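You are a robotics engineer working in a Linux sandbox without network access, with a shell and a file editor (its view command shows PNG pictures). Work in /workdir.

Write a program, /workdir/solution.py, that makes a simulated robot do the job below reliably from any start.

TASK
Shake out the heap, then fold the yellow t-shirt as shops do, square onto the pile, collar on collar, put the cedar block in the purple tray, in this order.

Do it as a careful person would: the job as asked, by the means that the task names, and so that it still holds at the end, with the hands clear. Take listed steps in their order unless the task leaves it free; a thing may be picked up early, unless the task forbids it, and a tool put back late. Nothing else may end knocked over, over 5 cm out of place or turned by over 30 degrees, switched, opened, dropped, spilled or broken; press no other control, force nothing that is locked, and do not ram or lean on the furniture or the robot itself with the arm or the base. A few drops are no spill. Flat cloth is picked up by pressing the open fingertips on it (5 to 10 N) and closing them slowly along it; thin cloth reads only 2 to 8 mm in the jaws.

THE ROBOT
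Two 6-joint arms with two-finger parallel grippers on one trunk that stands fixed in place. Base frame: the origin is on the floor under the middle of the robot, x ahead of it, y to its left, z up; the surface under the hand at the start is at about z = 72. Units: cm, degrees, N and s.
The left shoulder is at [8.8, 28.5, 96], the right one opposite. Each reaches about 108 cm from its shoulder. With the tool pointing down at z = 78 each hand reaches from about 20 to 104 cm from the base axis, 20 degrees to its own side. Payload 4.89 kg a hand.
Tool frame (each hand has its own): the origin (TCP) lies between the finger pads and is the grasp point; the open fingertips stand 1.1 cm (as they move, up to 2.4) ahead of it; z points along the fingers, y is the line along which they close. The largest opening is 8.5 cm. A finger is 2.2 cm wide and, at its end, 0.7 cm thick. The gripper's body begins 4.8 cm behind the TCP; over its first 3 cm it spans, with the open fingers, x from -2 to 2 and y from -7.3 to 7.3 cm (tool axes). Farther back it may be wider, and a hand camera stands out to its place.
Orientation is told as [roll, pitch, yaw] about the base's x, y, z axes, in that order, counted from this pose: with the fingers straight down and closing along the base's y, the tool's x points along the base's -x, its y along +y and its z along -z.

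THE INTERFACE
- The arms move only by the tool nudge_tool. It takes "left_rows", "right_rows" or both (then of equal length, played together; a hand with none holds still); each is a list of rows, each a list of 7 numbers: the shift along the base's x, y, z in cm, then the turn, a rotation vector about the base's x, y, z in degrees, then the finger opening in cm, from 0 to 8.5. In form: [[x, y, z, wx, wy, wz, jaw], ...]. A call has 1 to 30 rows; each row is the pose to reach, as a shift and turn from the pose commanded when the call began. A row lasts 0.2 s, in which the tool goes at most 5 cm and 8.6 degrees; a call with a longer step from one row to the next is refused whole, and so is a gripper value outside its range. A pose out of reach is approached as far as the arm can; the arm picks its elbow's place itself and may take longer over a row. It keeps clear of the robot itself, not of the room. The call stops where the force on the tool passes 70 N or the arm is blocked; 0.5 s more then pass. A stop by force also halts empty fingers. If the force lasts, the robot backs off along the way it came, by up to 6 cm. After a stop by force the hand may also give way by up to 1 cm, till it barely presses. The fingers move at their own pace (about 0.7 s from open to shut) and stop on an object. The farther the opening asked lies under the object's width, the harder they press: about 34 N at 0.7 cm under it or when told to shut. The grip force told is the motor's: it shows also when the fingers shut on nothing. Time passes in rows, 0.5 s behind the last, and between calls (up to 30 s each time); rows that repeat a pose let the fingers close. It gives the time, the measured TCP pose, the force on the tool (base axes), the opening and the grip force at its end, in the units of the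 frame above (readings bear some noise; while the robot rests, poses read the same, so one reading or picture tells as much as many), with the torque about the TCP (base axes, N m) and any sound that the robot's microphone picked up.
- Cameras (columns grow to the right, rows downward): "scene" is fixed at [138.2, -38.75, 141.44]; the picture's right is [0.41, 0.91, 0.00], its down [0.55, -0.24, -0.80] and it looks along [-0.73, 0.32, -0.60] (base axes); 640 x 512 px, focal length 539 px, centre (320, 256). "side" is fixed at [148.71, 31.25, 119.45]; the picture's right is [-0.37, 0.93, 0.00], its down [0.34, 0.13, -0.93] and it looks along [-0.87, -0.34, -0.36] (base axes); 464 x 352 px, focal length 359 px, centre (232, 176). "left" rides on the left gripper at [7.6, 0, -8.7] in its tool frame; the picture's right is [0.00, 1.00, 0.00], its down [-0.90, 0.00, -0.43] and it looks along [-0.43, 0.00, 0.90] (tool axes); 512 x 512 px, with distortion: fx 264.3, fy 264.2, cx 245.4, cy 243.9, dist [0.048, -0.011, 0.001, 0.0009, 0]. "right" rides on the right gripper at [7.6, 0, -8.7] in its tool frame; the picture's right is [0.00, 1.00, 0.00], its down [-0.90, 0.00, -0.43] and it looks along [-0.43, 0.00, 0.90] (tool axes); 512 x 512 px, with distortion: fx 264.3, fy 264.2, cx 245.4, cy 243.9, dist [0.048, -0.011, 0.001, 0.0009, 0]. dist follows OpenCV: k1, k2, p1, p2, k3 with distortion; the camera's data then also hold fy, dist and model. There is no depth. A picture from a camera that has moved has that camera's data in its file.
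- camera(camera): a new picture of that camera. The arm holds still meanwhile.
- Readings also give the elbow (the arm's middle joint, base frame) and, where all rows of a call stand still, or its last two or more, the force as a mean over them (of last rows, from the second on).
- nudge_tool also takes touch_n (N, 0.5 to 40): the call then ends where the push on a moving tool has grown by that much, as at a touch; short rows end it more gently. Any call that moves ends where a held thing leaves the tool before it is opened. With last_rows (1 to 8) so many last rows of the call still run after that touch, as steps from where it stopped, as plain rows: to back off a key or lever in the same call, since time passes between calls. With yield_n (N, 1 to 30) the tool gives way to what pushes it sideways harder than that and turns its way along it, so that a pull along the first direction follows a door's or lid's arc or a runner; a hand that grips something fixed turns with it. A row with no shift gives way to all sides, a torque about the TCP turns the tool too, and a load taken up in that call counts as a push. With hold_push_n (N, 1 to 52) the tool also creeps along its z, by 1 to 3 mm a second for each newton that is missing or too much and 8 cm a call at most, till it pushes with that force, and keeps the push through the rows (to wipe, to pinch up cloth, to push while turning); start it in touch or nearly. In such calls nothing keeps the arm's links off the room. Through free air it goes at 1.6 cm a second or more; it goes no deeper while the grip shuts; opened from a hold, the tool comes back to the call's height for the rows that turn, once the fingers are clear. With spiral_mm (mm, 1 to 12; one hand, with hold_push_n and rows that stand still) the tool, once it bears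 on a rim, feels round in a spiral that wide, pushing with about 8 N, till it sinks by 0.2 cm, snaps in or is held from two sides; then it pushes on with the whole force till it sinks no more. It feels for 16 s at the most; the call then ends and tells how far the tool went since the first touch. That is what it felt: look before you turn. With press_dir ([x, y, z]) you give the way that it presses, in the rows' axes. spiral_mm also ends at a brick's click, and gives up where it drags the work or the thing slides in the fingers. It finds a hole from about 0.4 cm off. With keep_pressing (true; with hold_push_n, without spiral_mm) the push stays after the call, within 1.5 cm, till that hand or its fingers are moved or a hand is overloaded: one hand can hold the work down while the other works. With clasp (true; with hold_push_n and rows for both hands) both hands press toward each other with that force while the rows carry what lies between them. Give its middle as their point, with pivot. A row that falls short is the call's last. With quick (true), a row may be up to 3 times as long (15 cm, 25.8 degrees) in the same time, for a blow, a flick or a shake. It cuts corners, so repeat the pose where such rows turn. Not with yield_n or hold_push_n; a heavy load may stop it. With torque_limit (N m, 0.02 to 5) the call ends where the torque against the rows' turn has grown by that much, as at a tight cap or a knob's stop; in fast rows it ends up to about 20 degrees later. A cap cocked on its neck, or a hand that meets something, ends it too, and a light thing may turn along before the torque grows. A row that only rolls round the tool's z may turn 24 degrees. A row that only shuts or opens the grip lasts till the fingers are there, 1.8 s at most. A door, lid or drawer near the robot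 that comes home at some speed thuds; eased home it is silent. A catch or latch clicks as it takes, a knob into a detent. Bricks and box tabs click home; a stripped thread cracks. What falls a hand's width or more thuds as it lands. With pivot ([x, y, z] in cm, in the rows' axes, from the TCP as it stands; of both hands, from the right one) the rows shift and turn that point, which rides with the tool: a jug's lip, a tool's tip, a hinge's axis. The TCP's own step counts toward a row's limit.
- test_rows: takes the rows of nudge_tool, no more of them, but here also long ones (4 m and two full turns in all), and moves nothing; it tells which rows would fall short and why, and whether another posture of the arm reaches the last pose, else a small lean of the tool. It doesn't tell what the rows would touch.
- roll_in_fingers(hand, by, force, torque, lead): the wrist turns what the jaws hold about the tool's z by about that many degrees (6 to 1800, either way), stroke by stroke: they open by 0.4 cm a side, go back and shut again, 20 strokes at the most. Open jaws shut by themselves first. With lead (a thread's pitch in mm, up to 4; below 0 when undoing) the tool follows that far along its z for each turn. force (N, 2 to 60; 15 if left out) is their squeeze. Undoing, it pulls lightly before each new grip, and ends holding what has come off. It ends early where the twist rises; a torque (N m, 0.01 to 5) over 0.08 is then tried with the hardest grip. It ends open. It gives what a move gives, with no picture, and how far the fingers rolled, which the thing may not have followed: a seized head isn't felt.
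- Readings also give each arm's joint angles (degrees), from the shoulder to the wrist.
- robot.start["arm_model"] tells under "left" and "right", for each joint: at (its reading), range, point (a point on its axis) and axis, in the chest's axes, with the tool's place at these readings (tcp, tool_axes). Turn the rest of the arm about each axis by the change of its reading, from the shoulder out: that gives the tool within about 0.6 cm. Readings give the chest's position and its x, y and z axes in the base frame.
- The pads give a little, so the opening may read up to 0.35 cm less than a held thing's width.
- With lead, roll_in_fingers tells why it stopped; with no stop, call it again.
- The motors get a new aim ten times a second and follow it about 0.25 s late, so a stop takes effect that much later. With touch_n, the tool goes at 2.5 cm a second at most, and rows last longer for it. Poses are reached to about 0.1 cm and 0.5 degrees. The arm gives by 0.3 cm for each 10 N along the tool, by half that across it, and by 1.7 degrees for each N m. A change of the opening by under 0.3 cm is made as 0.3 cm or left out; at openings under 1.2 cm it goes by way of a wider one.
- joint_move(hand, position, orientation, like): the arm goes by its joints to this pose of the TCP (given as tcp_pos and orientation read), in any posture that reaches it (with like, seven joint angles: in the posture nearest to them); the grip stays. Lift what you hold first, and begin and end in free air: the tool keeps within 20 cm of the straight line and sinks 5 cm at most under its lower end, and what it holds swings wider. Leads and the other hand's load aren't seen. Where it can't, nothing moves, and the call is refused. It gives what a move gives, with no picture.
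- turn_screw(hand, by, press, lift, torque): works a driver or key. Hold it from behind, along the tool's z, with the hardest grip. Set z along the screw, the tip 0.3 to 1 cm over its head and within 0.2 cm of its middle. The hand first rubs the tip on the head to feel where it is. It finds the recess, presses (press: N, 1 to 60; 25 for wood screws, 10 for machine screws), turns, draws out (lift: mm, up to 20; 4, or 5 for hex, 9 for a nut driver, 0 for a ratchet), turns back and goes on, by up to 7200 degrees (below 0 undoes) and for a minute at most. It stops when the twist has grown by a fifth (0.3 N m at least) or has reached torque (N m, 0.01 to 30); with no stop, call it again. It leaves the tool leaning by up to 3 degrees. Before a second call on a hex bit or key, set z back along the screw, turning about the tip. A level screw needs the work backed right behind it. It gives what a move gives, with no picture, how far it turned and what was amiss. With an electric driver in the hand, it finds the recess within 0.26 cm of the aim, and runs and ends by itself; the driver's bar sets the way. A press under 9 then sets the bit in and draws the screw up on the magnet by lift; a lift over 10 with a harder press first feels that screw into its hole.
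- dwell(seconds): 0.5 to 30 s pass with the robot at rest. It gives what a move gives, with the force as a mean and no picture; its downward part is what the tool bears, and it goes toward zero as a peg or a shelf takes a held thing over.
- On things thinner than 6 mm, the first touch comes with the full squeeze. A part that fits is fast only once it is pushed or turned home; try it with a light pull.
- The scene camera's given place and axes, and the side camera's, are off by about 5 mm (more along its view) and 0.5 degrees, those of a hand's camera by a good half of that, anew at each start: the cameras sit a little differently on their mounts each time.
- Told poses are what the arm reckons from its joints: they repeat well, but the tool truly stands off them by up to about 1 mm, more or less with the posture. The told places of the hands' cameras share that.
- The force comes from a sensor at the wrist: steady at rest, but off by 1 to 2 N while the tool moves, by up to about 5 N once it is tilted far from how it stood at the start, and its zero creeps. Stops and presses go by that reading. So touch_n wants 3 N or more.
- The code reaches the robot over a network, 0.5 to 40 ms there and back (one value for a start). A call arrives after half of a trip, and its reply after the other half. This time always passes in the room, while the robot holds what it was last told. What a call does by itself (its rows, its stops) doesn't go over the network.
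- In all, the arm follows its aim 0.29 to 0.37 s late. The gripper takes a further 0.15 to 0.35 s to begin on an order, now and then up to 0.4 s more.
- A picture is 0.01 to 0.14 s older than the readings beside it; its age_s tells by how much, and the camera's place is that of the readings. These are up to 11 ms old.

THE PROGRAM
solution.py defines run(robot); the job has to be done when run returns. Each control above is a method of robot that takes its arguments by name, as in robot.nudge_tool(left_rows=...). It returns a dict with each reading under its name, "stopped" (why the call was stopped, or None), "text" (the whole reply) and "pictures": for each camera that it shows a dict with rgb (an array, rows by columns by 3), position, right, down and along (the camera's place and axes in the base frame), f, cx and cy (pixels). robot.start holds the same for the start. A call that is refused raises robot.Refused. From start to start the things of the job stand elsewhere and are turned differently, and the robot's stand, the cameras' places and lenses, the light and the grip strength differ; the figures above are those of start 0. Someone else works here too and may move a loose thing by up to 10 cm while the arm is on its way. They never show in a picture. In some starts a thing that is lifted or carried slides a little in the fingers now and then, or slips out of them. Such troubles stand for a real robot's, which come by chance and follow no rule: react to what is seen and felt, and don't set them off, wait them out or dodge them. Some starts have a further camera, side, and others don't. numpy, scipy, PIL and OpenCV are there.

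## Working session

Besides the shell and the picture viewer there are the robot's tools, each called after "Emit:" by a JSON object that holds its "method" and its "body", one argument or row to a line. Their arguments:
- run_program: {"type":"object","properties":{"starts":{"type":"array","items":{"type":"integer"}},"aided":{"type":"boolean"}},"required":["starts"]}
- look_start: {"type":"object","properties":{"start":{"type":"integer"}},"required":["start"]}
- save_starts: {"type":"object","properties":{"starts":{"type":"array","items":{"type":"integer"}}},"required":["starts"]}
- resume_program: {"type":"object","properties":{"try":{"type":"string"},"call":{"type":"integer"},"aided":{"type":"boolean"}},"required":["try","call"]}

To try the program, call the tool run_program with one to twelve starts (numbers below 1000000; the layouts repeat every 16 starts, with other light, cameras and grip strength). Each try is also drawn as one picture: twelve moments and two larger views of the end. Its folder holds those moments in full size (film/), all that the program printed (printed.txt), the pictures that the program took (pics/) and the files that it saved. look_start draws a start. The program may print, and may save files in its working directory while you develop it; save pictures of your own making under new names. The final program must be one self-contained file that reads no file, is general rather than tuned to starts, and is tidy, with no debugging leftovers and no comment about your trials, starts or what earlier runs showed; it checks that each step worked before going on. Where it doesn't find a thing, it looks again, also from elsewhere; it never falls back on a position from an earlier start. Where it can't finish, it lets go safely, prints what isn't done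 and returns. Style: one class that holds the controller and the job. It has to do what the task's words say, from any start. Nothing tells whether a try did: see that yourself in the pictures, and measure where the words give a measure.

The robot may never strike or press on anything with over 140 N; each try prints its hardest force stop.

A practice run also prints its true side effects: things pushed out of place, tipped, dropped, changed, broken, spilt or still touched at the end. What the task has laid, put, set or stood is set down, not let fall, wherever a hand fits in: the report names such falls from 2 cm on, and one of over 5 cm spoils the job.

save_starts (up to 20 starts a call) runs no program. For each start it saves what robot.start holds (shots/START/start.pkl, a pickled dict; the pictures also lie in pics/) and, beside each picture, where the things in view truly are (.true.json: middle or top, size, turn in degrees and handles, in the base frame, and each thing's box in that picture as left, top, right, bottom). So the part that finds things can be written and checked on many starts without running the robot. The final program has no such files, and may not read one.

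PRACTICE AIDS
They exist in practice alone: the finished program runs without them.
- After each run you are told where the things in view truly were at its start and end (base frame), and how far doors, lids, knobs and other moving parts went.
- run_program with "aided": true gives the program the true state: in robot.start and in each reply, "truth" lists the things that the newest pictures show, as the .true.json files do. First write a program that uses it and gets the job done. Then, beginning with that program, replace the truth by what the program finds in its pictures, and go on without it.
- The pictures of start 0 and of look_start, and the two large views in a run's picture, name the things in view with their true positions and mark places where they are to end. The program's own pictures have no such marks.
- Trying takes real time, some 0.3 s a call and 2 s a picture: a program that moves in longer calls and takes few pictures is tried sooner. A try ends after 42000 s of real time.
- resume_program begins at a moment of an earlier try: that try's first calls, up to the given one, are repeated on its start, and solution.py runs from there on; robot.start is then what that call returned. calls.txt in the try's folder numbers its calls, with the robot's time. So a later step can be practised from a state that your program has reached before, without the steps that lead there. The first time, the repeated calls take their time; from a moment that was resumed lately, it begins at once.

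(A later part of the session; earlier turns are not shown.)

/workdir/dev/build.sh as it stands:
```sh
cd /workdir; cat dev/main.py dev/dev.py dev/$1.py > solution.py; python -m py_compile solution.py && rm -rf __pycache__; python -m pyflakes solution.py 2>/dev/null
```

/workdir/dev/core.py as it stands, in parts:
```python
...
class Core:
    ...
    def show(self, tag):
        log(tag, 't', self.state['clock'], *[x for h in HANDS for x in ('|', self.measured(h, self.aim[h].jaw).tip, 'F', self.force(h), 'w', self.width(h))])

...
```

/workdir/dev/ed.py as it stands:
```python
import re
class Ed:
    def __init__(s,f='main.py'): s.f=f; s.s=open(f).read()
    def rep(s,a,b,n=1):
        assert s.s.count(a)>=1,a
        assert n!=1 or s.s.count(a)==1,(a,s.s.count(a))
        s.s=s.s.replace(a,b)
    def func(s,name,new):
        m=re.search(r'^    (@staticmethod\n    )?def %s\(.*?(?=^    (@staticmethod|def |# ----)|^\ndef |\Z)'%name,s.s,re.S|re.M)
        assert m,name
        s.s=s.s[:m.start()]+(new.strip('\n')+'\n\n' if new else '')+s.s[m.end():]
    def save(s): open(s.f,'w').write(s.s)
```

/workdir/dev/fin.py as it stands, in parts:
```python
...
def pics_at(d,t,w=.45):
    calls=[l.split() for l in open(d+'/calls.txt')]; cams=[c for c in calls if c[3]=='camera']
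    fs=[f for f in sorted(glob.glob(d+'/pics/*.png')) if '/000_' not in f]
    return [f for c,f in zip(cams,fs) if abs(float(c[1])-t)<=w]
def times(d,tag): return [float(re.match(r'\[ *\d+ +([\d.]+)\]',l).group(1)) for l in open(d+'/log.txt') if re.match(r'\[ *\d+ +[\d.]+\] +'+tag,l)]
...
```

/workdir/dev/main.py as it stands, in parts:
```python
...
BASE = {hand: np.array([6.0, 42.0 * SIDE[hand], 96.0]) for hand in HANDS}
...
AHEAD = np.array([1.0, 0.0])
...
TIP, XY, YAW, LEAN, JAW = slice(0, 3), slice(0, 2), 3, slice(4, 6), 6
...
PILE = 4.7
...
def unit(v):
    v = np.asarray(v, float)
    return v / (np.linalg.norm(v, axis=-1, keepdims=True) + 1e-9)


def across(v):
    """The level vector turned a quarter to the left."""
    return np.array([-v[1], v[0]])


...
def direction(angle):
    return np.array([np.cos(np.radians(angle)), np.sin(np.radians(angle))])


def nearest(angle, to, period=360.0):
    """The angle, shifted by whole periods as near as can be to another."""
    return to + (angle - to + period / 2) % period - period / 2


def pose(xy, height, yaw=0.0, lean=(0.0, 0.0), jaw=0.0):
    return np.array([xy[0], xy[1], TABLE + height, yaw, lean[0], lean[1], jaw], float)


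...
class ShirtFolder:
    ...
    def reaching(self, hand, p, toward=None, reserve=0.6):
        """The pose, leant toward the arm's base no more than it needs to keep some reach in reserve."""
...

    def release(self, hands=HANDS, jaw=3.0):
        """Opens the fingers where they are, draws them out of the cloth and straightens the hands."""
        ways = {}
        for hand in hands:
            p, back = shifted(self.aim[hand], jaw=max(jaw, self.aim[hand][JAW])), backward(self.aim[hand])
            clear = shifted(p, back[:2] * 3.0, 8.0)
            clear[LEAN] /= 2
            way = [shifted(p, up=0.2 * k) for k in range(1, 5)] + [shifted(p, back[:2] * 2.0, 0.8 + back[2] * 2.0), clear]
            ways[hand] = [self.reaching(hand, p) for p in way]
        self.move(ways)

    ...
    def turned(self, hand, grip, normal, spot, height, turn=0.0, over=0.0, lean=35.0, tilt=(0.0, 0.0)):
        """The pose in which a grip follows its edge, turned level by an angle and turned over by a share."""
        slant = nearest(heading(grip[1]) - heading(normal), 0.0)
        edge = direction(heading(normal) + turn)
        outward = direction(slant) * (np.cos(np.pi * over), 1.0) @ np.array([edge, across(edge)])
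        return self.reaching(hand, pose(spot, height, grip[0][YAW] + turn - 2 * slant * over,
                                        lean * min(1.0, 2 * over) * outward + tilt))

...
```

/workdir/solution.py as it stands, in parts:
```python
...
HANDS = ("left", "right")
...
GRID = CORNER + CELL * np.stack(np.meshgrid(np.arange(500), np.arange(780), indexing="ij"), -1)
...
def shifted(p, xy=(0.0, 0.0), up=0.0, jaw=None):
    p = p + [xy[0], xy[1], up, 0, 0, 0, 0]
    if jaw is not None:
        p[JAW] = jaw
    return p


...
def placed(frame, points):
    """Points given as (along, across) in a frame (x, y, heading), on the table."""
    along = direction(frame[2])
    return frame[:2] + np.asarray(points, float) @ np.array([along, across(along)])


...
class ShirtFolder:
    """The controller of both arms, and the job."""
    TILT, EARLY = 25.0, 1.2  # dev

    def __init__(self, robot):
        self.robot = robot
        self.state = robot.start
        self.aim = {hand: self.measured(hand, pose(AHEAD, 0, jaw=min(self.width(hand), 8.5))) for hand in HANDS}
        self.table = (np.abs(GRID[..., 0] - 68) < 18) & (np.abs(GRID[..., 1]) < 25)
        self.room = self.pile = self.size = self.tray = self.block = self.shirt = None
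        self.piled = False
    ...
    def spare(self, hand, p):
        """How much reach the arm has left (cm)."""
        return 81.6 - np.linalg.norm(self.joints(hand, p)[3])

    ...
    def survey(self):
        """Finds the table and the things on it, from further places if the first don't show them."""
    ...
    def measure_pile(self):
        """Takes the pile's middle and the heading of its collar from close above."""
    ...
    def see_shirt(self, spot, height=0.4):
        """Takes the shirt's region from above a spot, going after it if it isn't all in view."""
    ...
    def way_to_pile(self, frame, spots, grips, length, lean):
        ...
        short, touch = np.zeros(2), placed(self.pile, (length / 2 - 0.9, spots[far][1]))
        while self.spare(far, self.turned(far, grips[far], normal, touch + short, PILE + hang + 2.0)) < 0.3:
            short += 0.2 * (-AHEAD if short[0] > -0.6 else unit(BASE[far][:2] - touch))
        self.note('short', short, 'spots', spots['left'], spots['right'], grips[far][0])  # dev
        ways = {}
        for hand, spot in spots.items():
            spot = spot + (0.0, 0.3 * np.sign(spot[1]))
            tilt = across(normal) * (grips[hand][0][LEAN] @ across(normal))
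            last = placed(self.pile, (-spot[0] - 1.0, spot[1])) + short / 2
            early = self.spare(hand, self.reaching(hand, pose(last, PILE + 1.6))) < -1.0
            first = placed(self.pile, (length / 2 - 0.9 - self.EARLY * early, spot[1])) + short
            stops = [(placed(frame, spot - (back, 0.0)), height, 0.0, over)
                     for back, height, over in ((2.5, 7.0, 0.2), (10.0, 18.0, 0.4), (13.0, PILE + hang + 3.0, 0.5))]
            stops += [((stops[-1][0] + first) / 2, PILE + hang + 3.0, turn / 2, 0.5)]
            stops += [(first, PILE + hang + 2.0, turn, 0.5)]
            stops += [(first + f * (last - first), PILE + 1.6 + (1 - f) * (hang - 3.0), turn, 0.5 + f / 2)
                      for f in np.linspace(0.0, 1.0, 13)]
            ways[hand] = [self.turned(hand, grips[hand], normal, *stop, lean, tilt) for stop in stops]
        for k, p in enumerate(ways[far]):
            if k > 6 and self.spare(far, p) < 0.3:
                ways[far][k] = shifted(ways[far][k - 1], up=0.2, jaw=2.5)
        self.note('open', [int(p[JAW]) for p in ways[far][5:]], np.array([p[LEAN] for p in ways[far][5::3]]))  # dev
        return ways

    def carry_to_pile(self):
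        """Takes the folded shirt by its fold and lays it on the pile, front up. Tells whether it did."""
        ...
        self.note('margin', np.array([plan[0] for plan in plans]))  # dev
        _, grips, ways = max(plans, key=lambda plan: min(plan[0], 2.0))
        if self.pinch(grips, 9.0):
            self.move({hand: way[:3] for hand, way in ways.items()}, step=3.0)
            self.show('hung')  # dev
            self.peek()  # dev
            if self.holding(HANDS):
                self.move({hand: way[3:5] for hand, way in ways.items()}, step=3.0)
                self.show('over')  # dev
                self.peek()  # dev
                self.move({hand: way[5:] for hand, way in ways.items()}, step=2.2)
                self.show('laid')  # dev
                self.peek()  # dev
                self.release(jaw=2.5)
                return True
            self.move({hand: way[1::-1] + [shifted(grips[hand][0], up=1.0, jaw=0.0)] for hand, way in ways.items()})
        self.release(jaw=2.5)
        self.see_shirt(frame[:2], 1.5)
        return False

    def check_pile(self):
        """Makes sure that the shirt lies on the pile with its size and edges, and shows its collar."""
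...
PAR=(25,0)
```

```bash
cd /workdir; cut -c1-240 runs/016_start105/log.txt; python dev/fin.py 016 320 4 "pinched:-1:0,hung:-1:0,over:-1:0,laid:-1:0,on pile:-1:0,on pile:-1:1" 105
```

```text
[ 2747 171.7] pile [80.9, -40.8, -178.8] [22.4, 18.7]
[ 2751 174.3] snap 1 [73.5, 0.9] 371
[ 2751 174.3] PAR 25 0
[ 2751 174.3] package [74.0, 0.9, -174.1] [21.8, 18.3] 0.07
[ 2751 174.3] short [0.0, 0.0] spots [7.9, -7.4] [7.9, 7.2] [62.9, 7.2, 72.9, -84.1, -8.0, 24.3, 5.0]
[ 2751 174.3] open [0, 0, 0, 0, 0, 0, 0, 0, 0, 0, 2, 2, 2] [[-4.9, 26.3], [-7.0, 32.9], [-14.4, 37.4], [-30.1, 41.7], [-30.1, 41.7]]
[ 2751 174.3] short [0.0, 0.0] spots [7.9, -7.4] [7.9, 7.2] [62.9, 7.2, 72.9, -84.1, -8.0, 24.3, 5.0]
[ 2751 174.3] open [0, 0, 0, 0, 0, 0, 0, 0, 0, 0, 2, 2, 2] [[-4.9, 26.3], [-8.1, 31.5], [-15.8, 35.9], [-30.9, 40.8], [-30.9, 40.8]]
[ 2751 174.3] short [0.0, 0.0] spots [7.9, -7.4] [7.9, 7.2] [62.9, 7.2, 72.9, -84.1, -8.0, 24.3, 5.0]
[ 2751 174.3] open [0, 0, 0, 0, 0, 0, 0, 0, 0, 0, 2, 2, 2] [[-4.9, 26.3], [-9.5, 29.8], [-17.3, 33.7], [-32.0, 39.5], [-32.0, 39.5]]
[ 2751 174.3] margin [3.3, 3.3, 3.3]
[ 2785 179.2]   down | [ 62.9 7.2 72.8 -84.2 -8. 24.1] F [-0.4, 0.0, 3.8] T [6.0, -2.0] w 5.04 j -71 -71 | [ 64.4 -7.3 72.5 -83.7 -5.9 -0.5] F [-1.1, -0.9, 4.1] T [13.0, -22.0] w 5.08 j 104 -104
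[ 2854 181.9]   pinched | [ 65.2 7.4 72.8 -84.3 -8.4 24.4] F [-1.9, -1.9, 7.9] T [-10.0, -7.0] w 0.68 j -71 -71 | [ 66.7 -7.1 72.6 -83.8 -5.9 -0.5] F [-2.9, 0.2, 9.1] T [-4.0, -18.0] w 0.76 j 103 -103
[ 2947 185.0]   hung | [ 78.3 9. 98.5 -84. -2.9 24.6] F [-0.4, -1.5, 0.2] T [0.0, -6.0] w 0.64 j -76 -76 | [ 79.9 -6. 98.5 -83.8 -0.1 0.4] F [-0.5, 1.2, -0.6] T [5.0, -8.0] w 0.72 j 101 -101
[ 3022 188.9]   over | [ 70.6 -33.4 97.5 -88.5 -6.6 27.2] F [0.1, -1.6, 0.8] T [4.0, 7.0] w 0.64 j -48 -48 | [ 71. -48.5 97.5 -88.4 -0. 0.1] F [-0.6, 2.0, -0.3] T [-6.0, -8.0] w 0.72 j 71 -71
[ 3160 193.8]   laid | [ 84.9 -33. 82.8 -88.8 -30.2 41.2] F [-0.1, -0.4, 2.3] T [23.0, 16.0] w 2.52 j -49 -49 | [ 89.9 -48. 78.3 -88.6 14.9 1.7] F [-1.5, 0.6, 0.1] T [-7.0, 0.0] w 0.68 j 77 -77
[ 3224 200.5] snap 2 [80.0, -41.3] 387
[ 3225 200.5] on pile [1.0, 0.4] 3.37 [22.9, 19.6] 0.14 [[1.5, 1.0], [-0.5, -0.3]]
[ 3225 200.5] front [67.5]
[ 3225 200.5] END
```

View /workdir/dev/o.png

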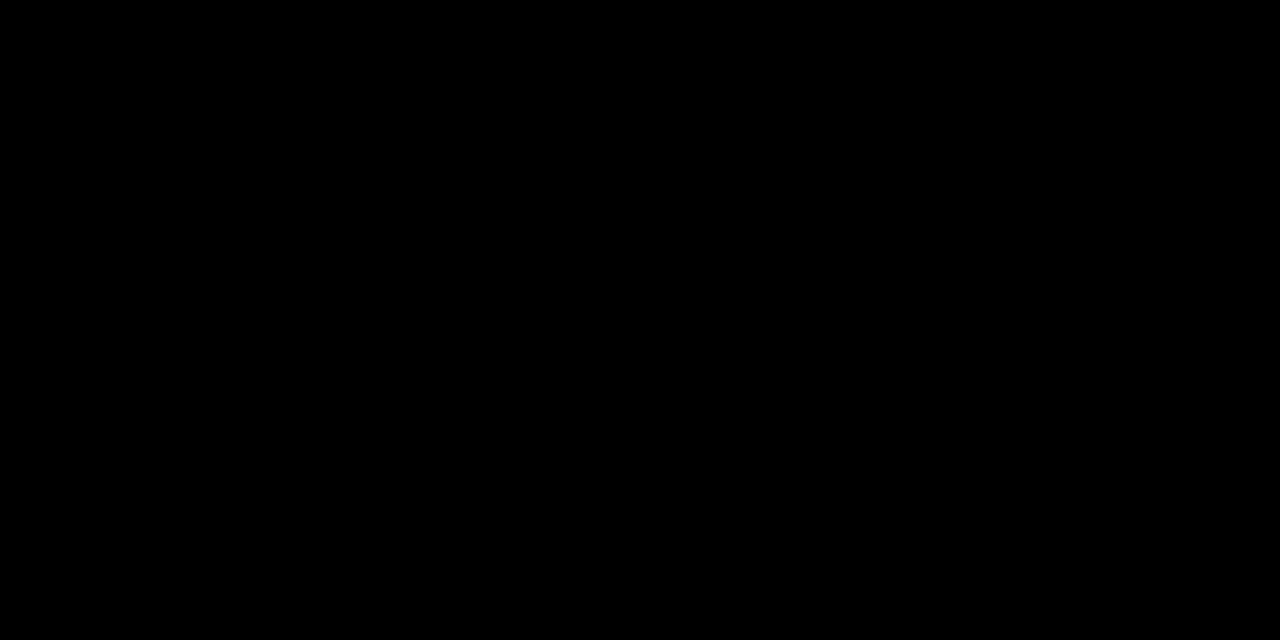

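```bash
cd /workdir && ls runs/016_start105/pics | grep png | tr '\n' ' '; tail -5 runs/016_start105/calls.txt; sed -i 's/for c,f in zip(cams,fs) if/for c,f in zip(cams[len(cams)-len(fs):],fs) if/' dev/fin.py; python dev/fin.py 016 320 4 "hung:-1:0,over:-1:0,laid:-1:0,on pile:-1:0,on pile:-1:1" 105
```

```text
110_left.png 112_left.png 113_right.png 116_left.png 117_right.png 119_right.png 121_left.png 122_right.png 128_scene.png 130_scene.png 132_scene.png 135_right.png 136_scene.png 106 193.8 s camera
107 195.9 s nudge_tool
108 200.5 s nudge_tool
109 200.5 s camera
110 200.7 s camera
```

View /workdir/dev/o.png

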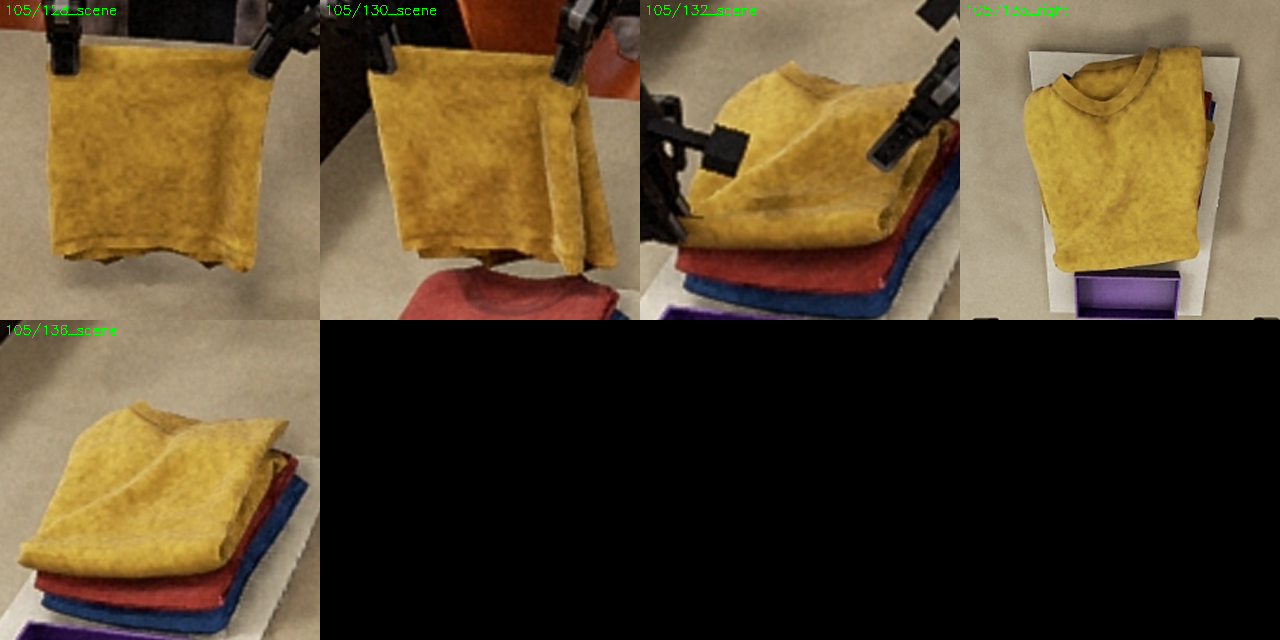

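```bash
cd /workdir/dev && cat > e15.py <<'E'
from ed import Ed
e=Ed()
e.rep("""        for k, p in enumerate(ways[far]):
            if k > 6 and self.spare(far, p) < 0.3:
                ways[far][k] = shifted(ways[far][k - 1], up=0.2, jaw=2.5)
""","""        for k, p in enumerate(ways[far]):
            if k > 6 and self.spare(far, p) < 0.3:
                for hand in HANDS if self.SYM else [far]:
                    ways[hand][k] = shifted(ways[hand][k - 1], up=0.2, jaw=2.5)
""")
e.rep("""            last = placed(self.pile, (-spot[0] - 1.0, spot[1])) + short / 2
""","""            last = placed(self.pile, (-spot[0] - 1.0, spot[1])) + short / 2 + self.SH
""")
e.rep("self.EARLY * early, spot[1])) + short","self.EARLY * early, spot[1])) + short + self.SH")
e.rep("for f in np.linspace(0.0, 1.0, 13)]","for f in np.linspace(0.0, 1.0, self.N)]")
e.rep("""                self.show('over')  # dev
                self.peek()  # dev
""","""                self.show('over')  # dev
                self.peek()  # dev
                self.state = self.robot.dwell(seconds=2.0)
                self.show('still')  # dev
                self.peek()  # dev
""")
e.rep("TILT, EARLY = 25.0, 1.2  # dev","TILT, EARLY, SYM, SH, N = 25.0, 0.0, False, np.zeros(2), 13  # dev")
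e.save()
E
python e15.py; cat > r6.py <<'E'
def run(robot):
    import traceback, os
    b = ShirtFolder(robot)
    try:
        b.survey(); b.measure_pile(); b.see_shirt(GRID[b.shirt].mean(0), 1.5)
        b.__dict__.update(PAR); b.note('PAR', PAR); b.carry_to_pile(); b.check_pile()
    except Exception: b.note(traceback.format_exc())
    b.note('END')
E
cat > br6.sh <<'E'
cd /workdir; sh dev/build.sh r6; echo "PAR=dict($1)" >> solution.py
E
cat > res.sh <<'E'
cd /workdir; grep -hE "PAR|open|over|laid|on pile|!|Error|Setback|pinched" runs/$1_start$2/log.txt | awk '!s[substr($0,14,40)]++' | cut -c1-220; python dev/fin.py $1 300 5 "over:-1:0,still:-1:0,laid:-1:0,on pile:-1:0,on pile:-1:1" $2; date
E
sh br6.sh "SYM=True, SH=np.array([-0.5,0.6]), N=21"
```

```text
(no output)
```

Emit:
{"method": "resume_program", "body": {
  "try": "015_start105",
  "call": 86
}}

```text
start 105: the program ran to its end; ended at 208 s after 27 calls; force stops 0; side effects: none; picture: runs/017_start105/film.png
truly, at the start (base frame, cm): yellow t-shirt middle [71.4, 32.4, 75.2], its own corners (two of the hem, then the upper outer ends) [[72.7, 40.3, 72.1], [71.9, 33.0, 72.1], [60.8, 29.6, 72.1], [80.1, 36.2, 72.1]], the middle of its top edge [67.5, 24.7, 72.5], 21% lying open; cedar block middle [95.6, 30.4, 73.1], turned 71.0 degrees; purple tray top [98.0, -40.4, 72.6], turned 89.0 degrees; yellow cleaning cloth middle [32.7, 67.7, 88.1], its own corners [[43.1, 75.7, 88.2], [23.4, 76.3, 88.1], [22.7, 60.4, 88.1], [42.3, 59.8, 88.1]], 100% lying open
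truly, at the end (base frame, cm): yellow t-shirt middle [79.6, -39.8, 78.3], its own corners (two of the hem, then the upper outer ends) [[73.3, -44.7, 77.3], [73.7, -35.1, 77.4], [77.8, -36.0, 78.4], [74.8, -43.3, 77.7]], the middle of its top edge [68.4, -39.4, 75.3], 27% lying open; cedar block middle [95.6, 30.4, 73.1], turned 71.0 degrees; purple tray top [98.0, -40.4, 72.6], turned 89.0 degrees; yellow cleaning cloth middle [32.7, 67.7, 88.1], its own corners [[43.1, 75.7, 88.2], [23.4, 76.3, 88.1], [22.7, 60.4, 88.1], [42.3, 59.8, 88.1]], 100% lying open; folded red t-shirt middle [80.9, -40.5, 75.7], turned 90.0 degrees; folded blue t-shirt middle [81.4, -39.9, 73.6], turned 87.0 degrees; order board middle [85.2, -40.1, 73.5], turned 89.0 degrees
```

```bash
sh /workdir/dev/res.sh 017 105
```

```text
[   16 177.0] PAR {'SYM': True, 'SH': array([-0.5,  0.6]), 'N': 21}
[   16 177.0] open [0, 0, 0, 0, 0, 0, 0, 0, 0, 0, 0, 0, 0, 0, 0, 0, 0, 0, 2, 2, 2] [[-3.2, 25.3], [-3.6, 29.6], [-5.8, 33.0], [-9.9, 35.7], [-16.0, 38.0], [-25.8, 40.5], [-38.4, 43.3]]
[  161 185.6]   pinched | [ 65.1 7.4 72.8 -84.3 -8.2 24.2] F [-2.6, -1.7, 10.6] T [-2.0, -3.0] w 0.72 j -71 -71 | [ 66.7 -7.1 72.6 -83.9 -5.8 -0.7] F [-2.5, -0.3, 10.6] T [6.0, -6.0] w 0.76 j 103 -103
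[  282 192.7]   over | [ 70.1 -32.7 97.5 -88.6 -5.1 25.9] F [-0.7, -1.1, 0.5] T [-6.0, -4.0] w 0.64 j -49 -49 | [ 70.5 -47.9 97.5 -88.7 -0.2 0.2] F [-0.4, 2.4, -0.2] T [-10.0, -4.0] w 0.68 j 72 -72
[  393 200.5]   laid | [ 86.2 -32.3 81.3 -88.9 -38.5 42.9] F [0.2, -0.6, 2.2] T [23.0, 24.0] w 2.48 j -49 -49 | [ 86.5 -47.6 81.3 -88.9 20.6 1.3] F [0.0, 0.8, -0.8] T [-9.0, 5.0] w 2.48 j 78 -78
[  418 207.8] on pile [1.8, -0.6] -2.07 [21.9, 18.8] 0.07 [[1.4, -0.7], [-2.1, 0.8]]
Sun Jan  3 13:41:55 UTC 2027
```

View /workdir/dev/o.png

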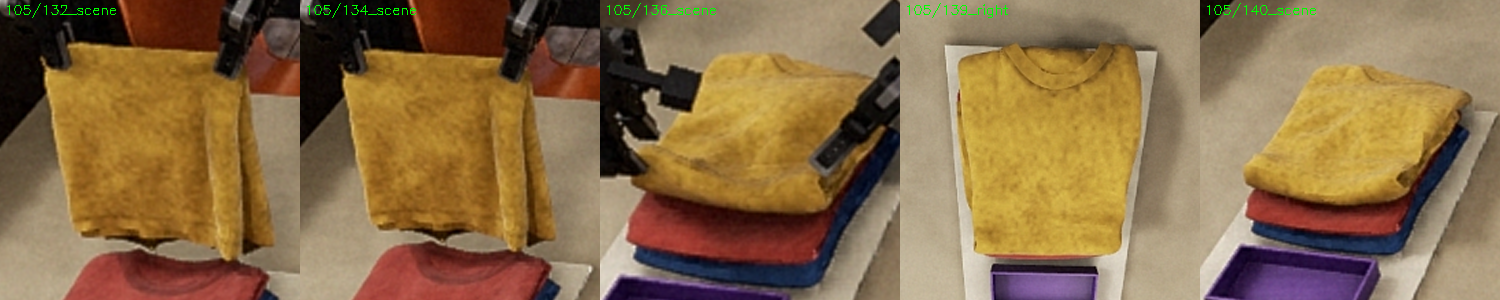

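```bash
cd /workdir/dev && cat > e16.py <<'E'
from ed import Ed
e=Ed()
e.rep("""                self.state = self.robot.dwell(seconds=2.0)
                self.show('still')  # dev
                self.peek()  # dev
""","")
e.save()
E
python e16.py; sed -i 's/still:-1:0,//; s/300 5/320 4/' res.sh; sh br6.sh "SYM=True, SH=np.array([0.8,0.0]), N=21"
```

```text
(no output)
```

Emit:
{"method": "resume_program", "body": {
  "try": "015_start105",
  "call": 86
}}

```text
start 105: the program ran to its end; ended at 201 s after 24 calls; force stops 0; side effects: none; picture: runs/018_start105/film.png
truly, at the start (base frame, cm): yellow t-shirt middle [71.4, 32.4, 75.2], its own corners (two of the hem, then the upper outer ends) [[72.7, 40.3, 72.1], [71.9, 33.0, 72.1], [60.8, 29.6, 72.1], [80.1, 36.2, 72.1]], the middle of its top edge [67.5, 24.7, 72.5], 21% lying open; cedar block middle [95.6, 30.4, 73.1], turned 71.0 degrees; purple tray top [98.0, -40.4, 72.6], turned 89.0 degrees; yellow cleaning cloth middle [32.7, 67.7, 88.1], its own corners [[43.1, 75.7, 88.2], [23.4, 76.3, 88.1], [22.7, 60.4, 88.1], [42.3, 59.8, 88.1]], 100% lying open
truly, at the end (base frame, cm): yellow t-shirt middle [79.8, -40.6, 78.4], its own corners (two of the hem, then the upper outer ends) [[73.6, -46.0, 77.5], [73.9, -35.7, 77.3], [77.3, -36.8, 78.6], [75.2, -44.5, 78.2]], the middle of its top edge [68.8, -40.1, 75.6], 27% lying open; cedar block middle [95.6, 30.4, 73.1], turned 71.0 degrees; purple tray top [98.0, -40.4, 72.6], turned 89.0 degrees; yellow cleaning cloth middle [32.7, 67.7, 88.1], its own corners [[43.1, 75.7, 88.2], [23.4, 76.3, 88.1], [22.7, 60.4, 88.1], [42.3, 59.8, 88.1]], 100% lying open; folded red t-shirt middle [80.9, -40.5, 75.7], turned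 90.0 degrees; folded blue t-shirt middle [81.4, -39.9, 73.6], turned 87.0 degrees; order board middle [85.2, -40.1, 73.5], turned 89.0 degrees
```

```bash
sh /workdir/dev/res.sh 018 105
```

```text
[   13 174.4] PAR {'SYM': True, 'SH': array([0.8, 0. ]), 'N': 21}
[   13 174.4] open [0, 0, 0, 0, 0, 0, 0, 0, 0, 0, 0, 0, 0, 0, 0, 0, 2, 2, 2, 2, 2] [[-5.8, 26.9], [-6.8, 31.2], [-9.6, 34.5], [-14.3, 37.1], [-21.9, 39.6], [-35.9, 43.0], [-35.9, 43.0]]
[   88 182.0]   pinched | [ 65.1 7.4 72.9 -84.3 -8. 24.4] F [-1.8, -1.2, 10.2] T [-7.0, 2.0] w 0.72 j -72 -72 | [ 66.7 -7.1 72.6 -84.1 -6.1 -0.6] F [-2.4, 0.1, 10.9] T [-5.0, -9.0] w 0.76 j 103 -104
[  203 189.0]   over | [ 71.5 -33.4 97.6 -88.8 -7.7 27.6] F [0.2, -1.1, 0.6] T [1.0, 7.0] w 0.64 j -48 -49 | [ 71.8 -48.5 97.5 -88.6 -0.2 0.2] F [-0.4, 1.5, -0.8] T [0.0, -5.0] w 0.68 j 71 -71
[  288 194.1]   laid | [ 85.6 -33. 83.3 -88.7 -36. 42.8] F [0.1, -0.9, 2.3] T [25.0, 22.0] w 2.52 j -48 -49 | [ 86. -48.2 83.3 -88.8 21.3 1.4] F [0.2, 0.4, -1.2] T [-5.0, 9.0] w 2.48 j 78 -78
[  303 201.2] on pile [1.7, 0.1] -0.45 [23.3, 18.7] 0.1 [[2.0, 0.0], [-1.3, -0.1]]
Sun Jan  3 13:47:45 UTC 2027
```

View /workdir/dev/o.png

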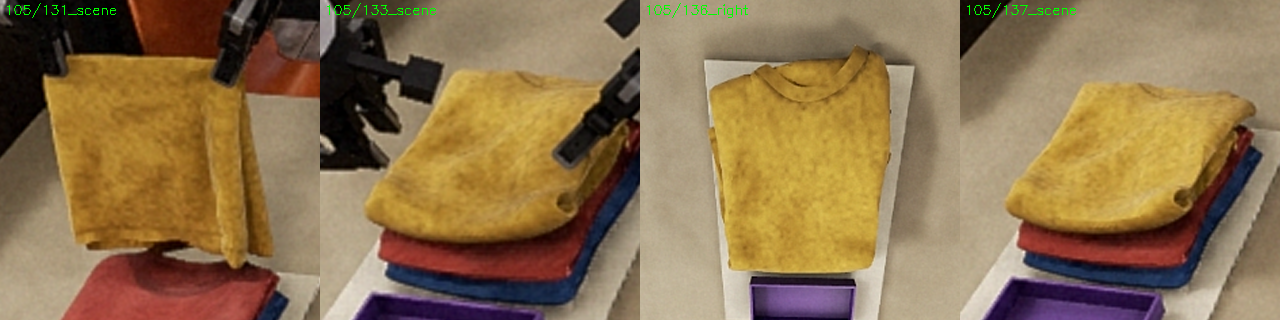

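```bash
cd /workdir/dev && cat > e17.py <<'E'
from ed import Ed
e=Ed()
e.rep("    TILT, EARLY, SYM, SH, N = 25.0, 0.0, False, np.zeros(2), 13  # dev\n","")
e.rep("-self.TILT, self.TILT","-25.0, 25.0")
e.func('way_to_pile','''
    def way_to_pile(self, frame, spots, grips, length, lean):
        """The hands' poses that hang the folded shirt up, set its collar on the pile's and draw the fold down.

        Where the reach of the hand from the far side ends, both set the collar down short, or both let go early.
        """
        far, normal = "right" if self.pile[1] > 0 else "left", direction(frame[2])
        hang, turn = length / 2 + spots[far][0], nearest(self.pile[2] - frame[2], 0.0)
        begin, end = length / 2 - 1.0, -spots[far][0] - 1.0
        if self.spare(far, self.reaching(far, pose(placed(self.pile, (end, spots[far][1])), PILE + 1.6))) < -1.0:
            begin -= 0.8
        short, touch = np.zeros(2), placed(self.pile, (begin, spots[far][1]))
        while self.spare(far, self.reaching(far, pose(touch + short, PILE + hang + 2.0))) < 0.3:
            short += 0.2 * (-AHEAD if short[0] > -0.6 else unit(BASE[far][:2] - touch))
        self.note('short', short, 'spots', spots['left'], spots['right'], grips[far][0])  # dev
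        ways = {}
        for hand, spot in spots.items():
            spot = spot + (0.0, 0.3 * np.sign(spot[1]))
            tilt = across(normal) * (grips[hand][0][LEAN] @ across(normal))
            first, last = placed(self.pile, [(begin, spot[1]), (end, spot[1])]) + [short, short / 2]
            stops = [(placed(frame, spot - (back, 0.0)), height, 0.0, over)
                     for back, height, over in ((2.5, 7.0, 0.2), (10.0, 18.0, 0.4), (13.0, PILE + hang + 3.0, 0.5))]
            stops += [((stops[-1][0] + first) / 2, PILE + hang + 3.0, turn / 2, 0.5)]
            stops += [(first, PILE + hang + 2.0, turn, 0.5)]
            stops += [(first + f * (last - first), PILE + 1.6 + (1 - f) * (hang - 3.0), turn, 0.5 + f / 2)
                      for f in np.linspace(0.0, 1.0, 21)]
            ways[hand] = [self.turned(hand, grips[hand], normal, *stop, lean, tilt) for stop in stops]
        reached = max(k for k, p in enumerate(ways[far]) if self.spare(far, p) > 0.3)
        self.note('open', reached, np.array([p[LEAN] for p in ways[far][5:reached + 1:4]]))  # dev
        return {hand: way[:reached + 1] for hand, way in ways.items()}
''')
e.save()
E
python e17.py; python t5.py 9 14 0 3 | grep -E "^[0-9]|short|open|margin|carry" | uniq; python - <<'E'
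import re
s=open('/workdir/dev/main.py').read()
i=s.index('    def release('); print(s[i:i+800])
E
```

```text
9
   carry        t315.5 gap   7.2 spare   0.6 twist  108 
4.985339457
14
   carry        t313.8 gap   4.4 spare   0.6 twist  103 
5.378663290999999
0
   carry        t314.0 gap   7.2 spare   0.6 twist  114 
5.053693279000001
3
   carry        t316.7 gap   3.6 spare   0.6 twist  114 
5.377747004
    def release(self, hands=HANDS, jaw=3.0):
        """Opens the fingers where they are, draws them out of the cloth and straightens the hands."""
        ways = {}
        for hand in hands:
            p, back = shifted(self.aim[hand], jaw=max(jaw, self.aim[hand][JAW])), backward(self.aim[hand])
            clear = shifted(p, back[:2] * 3.0, 8.0)
            clear[LEAN] /= 2
            way = [shifted(p, up=0.2 * k) for k in range(1, 5)] + [shifted(p, back[:2] * 2.0, 0.8 + back[2] * 2.0), clear]
            ways[hand] = [self.reaching(hand, p) for p in way]
        self.move(ways)

    def corner_grip(self, hand, tip, thick=0.3, normal=None):
        """The pinch of the shirt's corner at a tip of its outline."""
        near = GRID[self.shirt]
        inward = unit(near[np.linalg.norm(n
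```

```bash
cd /workdir && sh dev/build.sh r5
```

```text
(no output)
```

Emit:
{"method": "run_program", "body": {
  "starts": [121,137,62,58,63,55,56,60,48,67,49,61]
}}

```text
start 121: the program ran to its end; ended at 257 s after 127 calls; force stops 0; side effects: none; picture: runs/019_start121/film.png
truly, at the start (base frame, cm): yellow t-shirt middle [71.4, 32.4, 75.2], its own corners (two of the hem, then the upper outer ends) [[72.7, 40.3, 72.1], [71.9, 33.0, 72.1], [60.8, 29.6, 72.1], [80.1, 36.2, 72.1]], the middle of its top edge [67.5, 24.7, 72.5], 21% lying open; cedar block middle [95.6, 30.4, 73.1], turned 71.0 degrees; purple tray top [98.0, -40.4, 72.6], turned 89.0 degrees; yellow cleaning cloth middle [32.7, 67.7, 88.1], its own corners [[43.1, 75.7, 88.2], [23.4, 76.3, 88.1], [22.7, 60.4, 88.1], [42.3, 59.8, 88.1]], 100% lying open; folded red t-shirt middle [80.8, -40.5, 75.7], turned 90.0 degrees; folded blue t-shirt middle [81.4, -39.9, 73.6], turned 87.0 degrees; order board middle [85.2, -40.1, 73.5], turned 89.0 degrees
truly, at the end (base frame, cm): yellow t-shirt middle [80.1, -40.9, 78.5], its own corners (two of the hem, then the upper outer ends) [[73.3, -45.1, 77.2], [75.0, -35.9, 77.9], [75.6, -35.8, 78.4], [75.1, -44.6, 78.6]], the middle of its top edge [69.3, -40.6, 76.3], 26% lying open; cedar block middle [98.1, -40.3, 73.7], turned 90.0 degrees; purple tray top [98.0, -40.4, 72.6], turned 89.0 degrees; yellow cleaning cloth middle [32.7, 67.7, 88.1], its own corners [[43.1, 75.7, 88.2], [23.4, 76.3, 88.1], [22.7, 60.4, 88.1], [42.3, 59.8, 88.1]], 100% lying open

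start 137: the program ran to its end; ended at 493 s after 242 calls; force stops 0; side effects: none; picture: runs/019_start137/film.png
truly, at the start (base frame, cm): yellow t-shirt middle [71.4, 32.4, 75.2], its own corners (two of the hem, then the upper outer ends) [[72.7, 40.3, 72.1], [71.9, 33.0, 72.1], [60.8, 29.6, 72.1], [80.1, 36.2, 72.1]], the middle of its top edge [67.5, 24.7, 72.5], 21% lying open; cedar block middle [95.6, 30.4, 73.1], turned 71.0 degrees; purple tray top [98.0, -40.4, 72.6], turned 89.0 degrees; yellow cleaning cloth middle [32.7, 67.7, 88.1], its own corners [[43.1, 75.7, 88.2], [23.4, 76.3, 88.1], [22.7, 60.4, 88.1], [42.3, 59.8, 88.1]], 100% lying open
truly, at the end (base frame, cm): yellow t-shirt middle [79.8, -40.5, 78.5], its own corners (two of the hem, then the upper outer ends) [[74.1, -45.7, 77.1], [75.9, -36.8, 78.0], [71.2, -39.8, 78.3], [74.4, -46.0, 77.9]], the middle of its top edge [69.4, -40.3, 76.3], 26% lying open; cedar block middle [98.0, -40.3, 73.7], turned 90.0 degrees; purple tray top [98.0, -40.4, 72.6], turned 89.0 degrees; yellow cleaning cloth middle [32.7, 67.7, 88.1], its own corners [[43.1, 75.7, 88.2], [23.4, 76.3, 88.1], [22.7, 60.4, 88.1], [42.3, 59.8, 88.1]], 100% lying open
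Setback: the shirt does not lie square on the pile

start 62: the program ran to its end; ended at 365 s after 177 calls; force stops 0; side effects: none; picture: runs/019_start62/film.png
truly, at the start (base frame, cm): yellow t-shirt middle [92.3, -41.1, 75.2], its own corners (two of the hem, then the upper outer ends) [[93.0, -49.1, 72.1], [92.0, -41.8, 72.1], [102.1, -36.0, 72.1], [84.8, -46.8, 72.1]], the middle of its top edge [94.4, -32.7, 72.5], 21% lying open; cedar block middle [63.2, -34.1, 73.1], turned -94.0 degrees; purple tray top [60.7, 35.0, 72.6], turned -90.0 degrees; order board middle [73.5, 35.0, 73.5], turned -90.0 degrees; folded red t-shirt middle [77.8, 35.5, 75.7], turned -89.0 degrees; folded blue t-shirt middle [77.3, 34.9, 73.6], turned -91.0 degrees
truly, at the end (base frame, cm): yellow t-shirt middle [77.2, 35.5, 78.2], its own corners (two of the hem, then the upper outer ends) [[84.7, 45.0, 77.0], [84.4, 29.5, 77.5], [82.6, 27.8, 78.6], [82.4, 40.7, 78.4]], the middle of its top edge [89.6, 35.3, 76.6], 31% lying open; cedar block middle [60.9, 34.7, 73.7], turned -90.0 degrees; purple tray top [60.7, 35.0, 72.6], turned -90.0 degrees; order board middle [73.5, 35.0, 73.5], turned -90.0 degrees

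start 58: the program ran to its end; ended at 243 s after 127 calls; force stops 0; side effects: none; picture: runs/019_start58/film.png
truly, at the start (base frame, cm): yellow t-shirt middle [88.7, -39.6, 75.2], its own corners (two of the hem, then the upper outer ends) [[88.7, -47.5, 72.1], [88.3, -40.2, 72.1], [98.8, -35.1, 72.1], [80.7, -44.7, 72.1]], the middle of its top edge [91.4, -31.3, 72.5], 20% lying open; cedar block middle [66.0, -33.0, 73.1], turned -115.0 degrees; purple tray top [60.7, 35.0, 72.6], turned -90.0 degrees; order board middle [73.5, 35.0, 73.5], turned -90.0 degrees; folded red t-shirt middle [77.8, 35.5, 75.7], turned -89.0 degrees; folded blue t-shirt middle [77.3, 34.9, 73.6], turned -91.0 degrees
truly, at the end (base frame, cm): yellow t-shirt middle [76.4, 35.4, 78.3], its own corners (two of the hem, then the upper outer ends) [[83.3, 39.5, 77.8], [83.6, 30.9, 77.5], [77.9, 34.1, 78.5], [79.7, 40.3, 77.7]], the middle of its top edge [88.4, 35.5, 76.9], 28% lying open; cedar block middle [60.8, 35.1, 73.7], turned -90.0 degrees; purple tray top [60.7, 35.0, 72.6], turned -90.0 degrees; order board middle [73.5, 35.0, 73.5], turned -90.0 degrees

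start 63: the program ran to its end; ended at 246 s after 129 calls; force stops 0; side effects: none; picture: runs/019_start63/film.png
truly, at the start (base frame, cm): yellow t-shirt middle [89.4, -45.4, 75.2], its own corners (two of the hem, then the upper outer ends) [[88.7, -53.3, 72.1], [89.0, -46.0, 72.1], [99.9, -41.9, 72.1], [81.0, -49.7, 72.1]], the middle of its top edge [92.9, -37.4, 72.5], 20% lying open; cedar block middle [61.0, -34.5, 73.1], turned -105.0 degrees; purple tray top [61.0, 35.3, 72.6], turned -89.0 degrees
truly, at the end (base frame, cm): yellow t-shirt middle [77.0, 36.3, 78.4], its own corners (two of the hem, then the upper outer ends) [[84.9, 42.0, 77.4], [84.9, 31.7, 77.4], [79.0, 33.8, 78.6], [80.9, 41.2, 79.4]], the middle of its top edge [88.2, 36.7, 76.9], 26% lying open; cedar block middle [61.0, 35.4, 73.7], turned -90.0 degrees; purple tray top [61.0, 35.3, 72.6], turned -89.0 degrees; order board middle [73.7, 35.4, 73.5], turned -89.0 degrees

start 55: the program ran to its end; ended at 286 s after 149 calls; force stops 0; side effects: none; picture: runs/019_start55/film.png
truly, at the start (base frame, cm): yellow t-shirt middle [71.0, 32.5, 75.2], its own corners (two of the hem, then the upper outer ends) [[69.5, 40.3, 72.1], [71.2, 33.2, 72.1], [61.8, 26.3, 72.1], [77.9, 39.0, 72.1]], the middle of its top edge [69.8, 23.9, 72.5], 21% lying open; cedar block middle [93.7, 29.6, 73.1], turned 106.0 degrees; purple tray top [94.3, -40.0, 72.6], turned 90.0 degrees
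truly, at the end (base frame, cm): yellow t-shirt middle [78.1, -40.4, 78.4], its own corners (two of the hem, then the upper outer ends) [[70.3, -45.2, 77.4], [71.8, -36.5, 78.1], [75.4, -37.2, 78.4], [73.3, -45.0, 79.1]], the middle of its top edge [66.2, -40.8, 77.1], 27% lying open; cedar block middle [94.6, -40.0, 73.7], turned 90.0 degrees; purple tray top [94.3, -40.0, 72.6], turned 90.0 degrees; yellow cleaning cloth middle [27.7, 67.7, 88.1], its own corners [[38.1, 75.7, 88.2], [18.4, 76.3, 88.1], [17.7, 60.4, 88.1], [37.3, 59.8, 88.1]], 100% lying open
Setback: an arm was held up: stopped in row 8 (left hand): the held thing left the tool; the commanded pose is now the measured one

start 56: the program ran to its end; ended at 39 s after 52 calls; force stops 0; side effects: none; picture: runs/019_start56/film.png
truly, at the start (base frame, cm): yellow t-shirt middle [72.2, 37.8, 75.2], its own corners (two of the hem, then the upper outer ends) [[72.1, 45.7, 72.1], [72.6, 38.4, 72.1], [62.1, 33.3, 72.1], [80.2, 42.9, 72.1]], the middle of its top edge [69.5, 29.5, 72.5], 21% lying open; cedar block middle [91.9, 36.6, 73.1], turned 90.0 degrees; purple tray top [94.3, -35.0, 72.6], turned 90.0 degrees; folded red t-shirt middle [77.2, -35.5, 75.7], turned 91.0 degrees
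truly, at the end (base frame, cm): yellow t-shirt middle [72.2, 37.8, 75.2], its own corners (two of the hem, then the upper outer ends) [[72.1, 45.7, 72.1], [72.6, 38.4, 72.1], [62.1, 33.3, 72.1], [80.2, 42.9, 72.1]], the middle of its top edge [69.5, 29.5, 72.5], 21% lying open; cedar block middle [91.9, 36.6, 73.1], turned 90.0 degrees; purple tray top [94.3, -35.0, 72.6], turned 90.0 degrees; yellow cleaning cloth middle [27.7, 72.7, 88.1], its own corners [[38.1, 80.7, 88.2], [18.4, 81.3, 88.1], [17.7, 65.4, 88.1], [37.3, 64.8, 88.1]], 100% lying open
Setback: the shirt or the pile is not to be seen
Setback: the shirt or the pile is not to be seen
Setback: the shirt or the pile is not to be seen
Setback: the shirt or the pile is not to be seen
Not done: folding the shirt neatly onto the pile
Not done: putting the block in the tray

start 60: the program ran to its end; ended at 40 s after 52 calls; force stops 0; side effects: none; picture: runs/019_start60/film.png
truly, at the start (base frame, cm): yellow t-shirt middle [69.9, 32.2, 75.2], its own corners (two of the hem, then the upper outer ends) [[70.5, 40.1, 72.1], [70.3, 32.8, 72.1], [59.4, 28.7, 72.1], [78.3, 36.5, 72.1]], the middle of its top edge [66.4, 24.2, 72.5], 21% lying open; cedar block middle [89.8, 30.6, 73.1], turned 111.0 degrees; purple tray top [94.3, -40.0, 72.6], turned 90.0 degrees; yellow cleaning cloth middle [27.7, 67.7, 88.1], its own corners [[38.1, 75.7, 88.2], [18.4, 76.3, 88.1], [17.7, 60.4, 88.1], [37.3, 59.8, 88.1]], 100% lying open
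truly, at the end (base frame, cm): yellow t-shirt middle [69.9, 32.2, 75.2], its own corners (two of the hem, then the upper outer ends) [[70.5, 40.1, 72.1], [70.3, 32.8, 72.1], [59.4, 28.7, 72.1], [78.3, 36.5, 72.1]], the middle of its top edge [66.4, 24.2, 72.5], 21% lying open; cedar block middle [89.8, 30.6, 73.1], turned 111.0 degrees; purple tray top [94.3, -40.0, 72.6], turned 90.0 degrees; yellow cleaning cloth middle [27.7, 67.7, 88.1], its own corners [[38.1, 75.7, 88.2], [18.4, 76.3, 88.1], [17.7, 60.4, 88.1], [37.3, 59.8, 88.1]], 100% lying open
Setback: the shirt or the pile is not to be seen
Setback: the shirt or the pile is not to be seen
Setback: the shirt or the pile is not to be seen
Setback: the shirt or the pile is not to be seen
Not done: folding the shirt neatly onto the pile
Not done: putting the block in the tray

start 48: the program ran to its end; ended at 250 s after 130 calls; force stops 0; side effects: none; picture: runs/019_start48/film.png
truly, at the start (base frame, cm): yellow t-shirt middle [60.6, 37.8, 75.2], its own corners (two of the hem, then the upper outer ends) [[57.6, 45.2, 72.1], [60.7, 38.6, 72.1], [52.8, 30.0, 72.1], [66.1, 45.5, 72.1]], the middle of its top edge [61.1, 29.1, 72.5], 20% lying open; cedar block middle [82.2, 29.1, 73.1], turned 70.0 degrees; purple tray top [84.3, -40.0, 72.6], turned 90.0 degrees
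truly, at the end (base frame, cm): yellow t-shirt middle [68.3, -40.2, 78.2], its own corners (two of the hem, then the upper outer ends) [[62.9, -46.3, 78.0], [61.4, -36.5, 78.4], [63.1, -36.5, 78.9], [63.5, -44.7, 77.9]], the middle of its top edge [58.0, -39.1, 77.3], 27% lying open; cedar block middle [84.8, -40.2, 73.7], turned 90.0 degrees; purple tray top [84.3, -40.0, 72.6], turned 90.0 degrees; folded red t-shirt middle [67.2, -40.5, 75.7], turned 91.0 degrees; yellow cleaning cloth middle [17.7, 67.7, 88.1], its own corners [[28.1, 75.7, 88.2], [8.4, 76.3, 88.1], [7.7, 60.4, 88.1], [27.3, 59.8, 88.1]], 100% lying open; folded blue t-shirt middle [67.7, -39.9, 73.6], turned 89.0 degrees; order board middle [71.5, -40.0, 73.5], turned 90.0 degrees

start 67: the program ran to its end; ended at 218 s after 108 calls; force stops 0; side effects: none; picture: runs/019_start67/film.png
truly, at the start (base frame, cm): yellow t-shirt middle [64.2, -18.2, 75.2], its own corners (two of the hem, then the upper outer ends) [[62.5, -25.9, 72.1], [63.7, -18.7, 72.1], [75.0, -16.1, 72.1], [55.3, -21.4, 72.1]], the middle of its top edge [68.7, -10.7, 72.5], 21% lying open; cedar block middle [37.6, -9.8, 73.1], turned -61.0 degrees; purple tray top [37.6, 60.1, 72.6], turned -90.0 degrees; folded red t-shirt middle [54.7, 60.6, 75.7], turned -89.0 degrees; folded blue t-shirt middle [54.1, 60.0, 73.6], turned -91.0 degrees; order board middle [50.4, 60.1, 73.5], turned -90.0 degrees
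truly, at the end (base frame, cm): yellow t-shirt middle [52.2, 60.5, 78.5], its own corners (two of the hem, then the upper outer ends) [[59.8, 66.0, 77.6], [59.3, 55.4, 78.1], [57.0, 54.7, 78.1], [56.6, 65.8, 79.6]], the middle of its top edge [62.8, 60.8, 76.9], 26% lying open; cedar block middle [37.3, 59.8, 73.7], turned -89.0 degrees; purple tray top [37.6, 60.1, 72.6], turned -90.0 degrees; folded red t-shirt middle [54.7, 60.6, 75.7], turned -88.0 degrees; order board middle [50.4, 60.1, 73.5], turned -90.0 degrees; folded blue t-shirt middle [54.1, 60.0, 73.6], turned -91.0 degrees

start 49: the program ran to its end; ended at 261 s after 133 calls; force stops 0; side effects: none; picture: runs/019_start49/film.png
truly, at the start (base frame, cm): yellow t-shirt middle [75.8, -32.1, 75.2], its own corners (two of the hem, then the upper outer ends) [[75.9, -40.0, 72.1], [75.4, -32.7, 72.1], [85.8, -27.5, 72.1], [67.9, -37.3, 72.1]], the middle of its top edge [78.4, -23.8, 72.5], 21% lying open; cedar block middle [48.8, -17.4, 73.1], turned -55.0 degrees; purple tray top [46.0, 50.2, 72.6], turned -89.0 degrees
truly, at the end (base frame, cm): yellow t-shirt middle [61.9, 51.5, 78.5], its own corners (two of the hem, then the upper outer ends) [[68.5, 57.0, 77.6], [69.6, 46.8, 77.8], [66.9, 47.9, 80.0], [65.9, 55.6, 79.7]], the middle of its top edge [73.0, 53.0, 76.9], 26% lying open; cedar block middle [46.1, 50.3, 73.7], turned -89.0 degrees; purple tray top [46.0, 50.2, 72.6], turned -89.0 degrees; order board middle [58.8, 50.4, 73.5], turned -89.0 degrees; folded red t-shirt middle [63.1, 50.9, 75.7], turned -88.0 degrees; folded blue t-shirt middle [62.6, 50.3, 73.6], turned -91.0 degrees

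start 61: the program ran to its end; ended at 554 s after 263 calls; force stops 0; side effects: none; picture: runs/019_start61/film.png
truly, at the start (base frame, cm): yellow t-shirt middle [71.3, -22.1, 75.2], its own corners (two of the hem, then the upper outer ends) [[69.6, -29.8, 72.1], [70.8, -22.6, 72.1], [82.1, -20.0, 72.1], [62.4, -25.3, 72.1]], the middle of its top edge [75.8, -14.6, 72.5], 21% lying open; cedar block middle [41.9, -13.6, 73.1], turned -97.0 degrees; purple tray top [40.7, 55.0, 72.6], turned -90.0 degrees; folded red t-shirt middle [57.8, 55.5, 75.7], turned -89.0 degrees; folded blue t-shirt middle [57.3, 54.9, 73.6], turned -91.0 degrees; order board middle [53.5, 55.0, 73.5], turned -90.0 degrees
truly, at the end (base frame, cm): yellow t-shirt middle [56.7, 55.0, 78.3], its own corners (two of the hem, then the upper outer ends) [[65.3, 60.6, 77.2], [63.1, 51.6, 78.8], [60.1, 50.0, 79.0], [60.5, 59.7, 79.2]], the middle of its top edge [67.9, 55.4, 77.0], 26% lying open; cedar block middle [40.5, 54.7, 73.7], turned -90.0 degrees; purple tray top [40.7, 55.0, 72.6], turned -90.0 degrees; folded red t-shirt middle [57.8, 55.5, 75.7], turned -89.0 degrees; order board middle [53.5, 55.0, 73.5], turned -90.0 degrees; folded blue t-shirt middle [57.3, 54.9, 73.6], turned -91.0 degrees
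Setback: an arm was held up: out of reach
Setback: an arm was held up: out of reach
```

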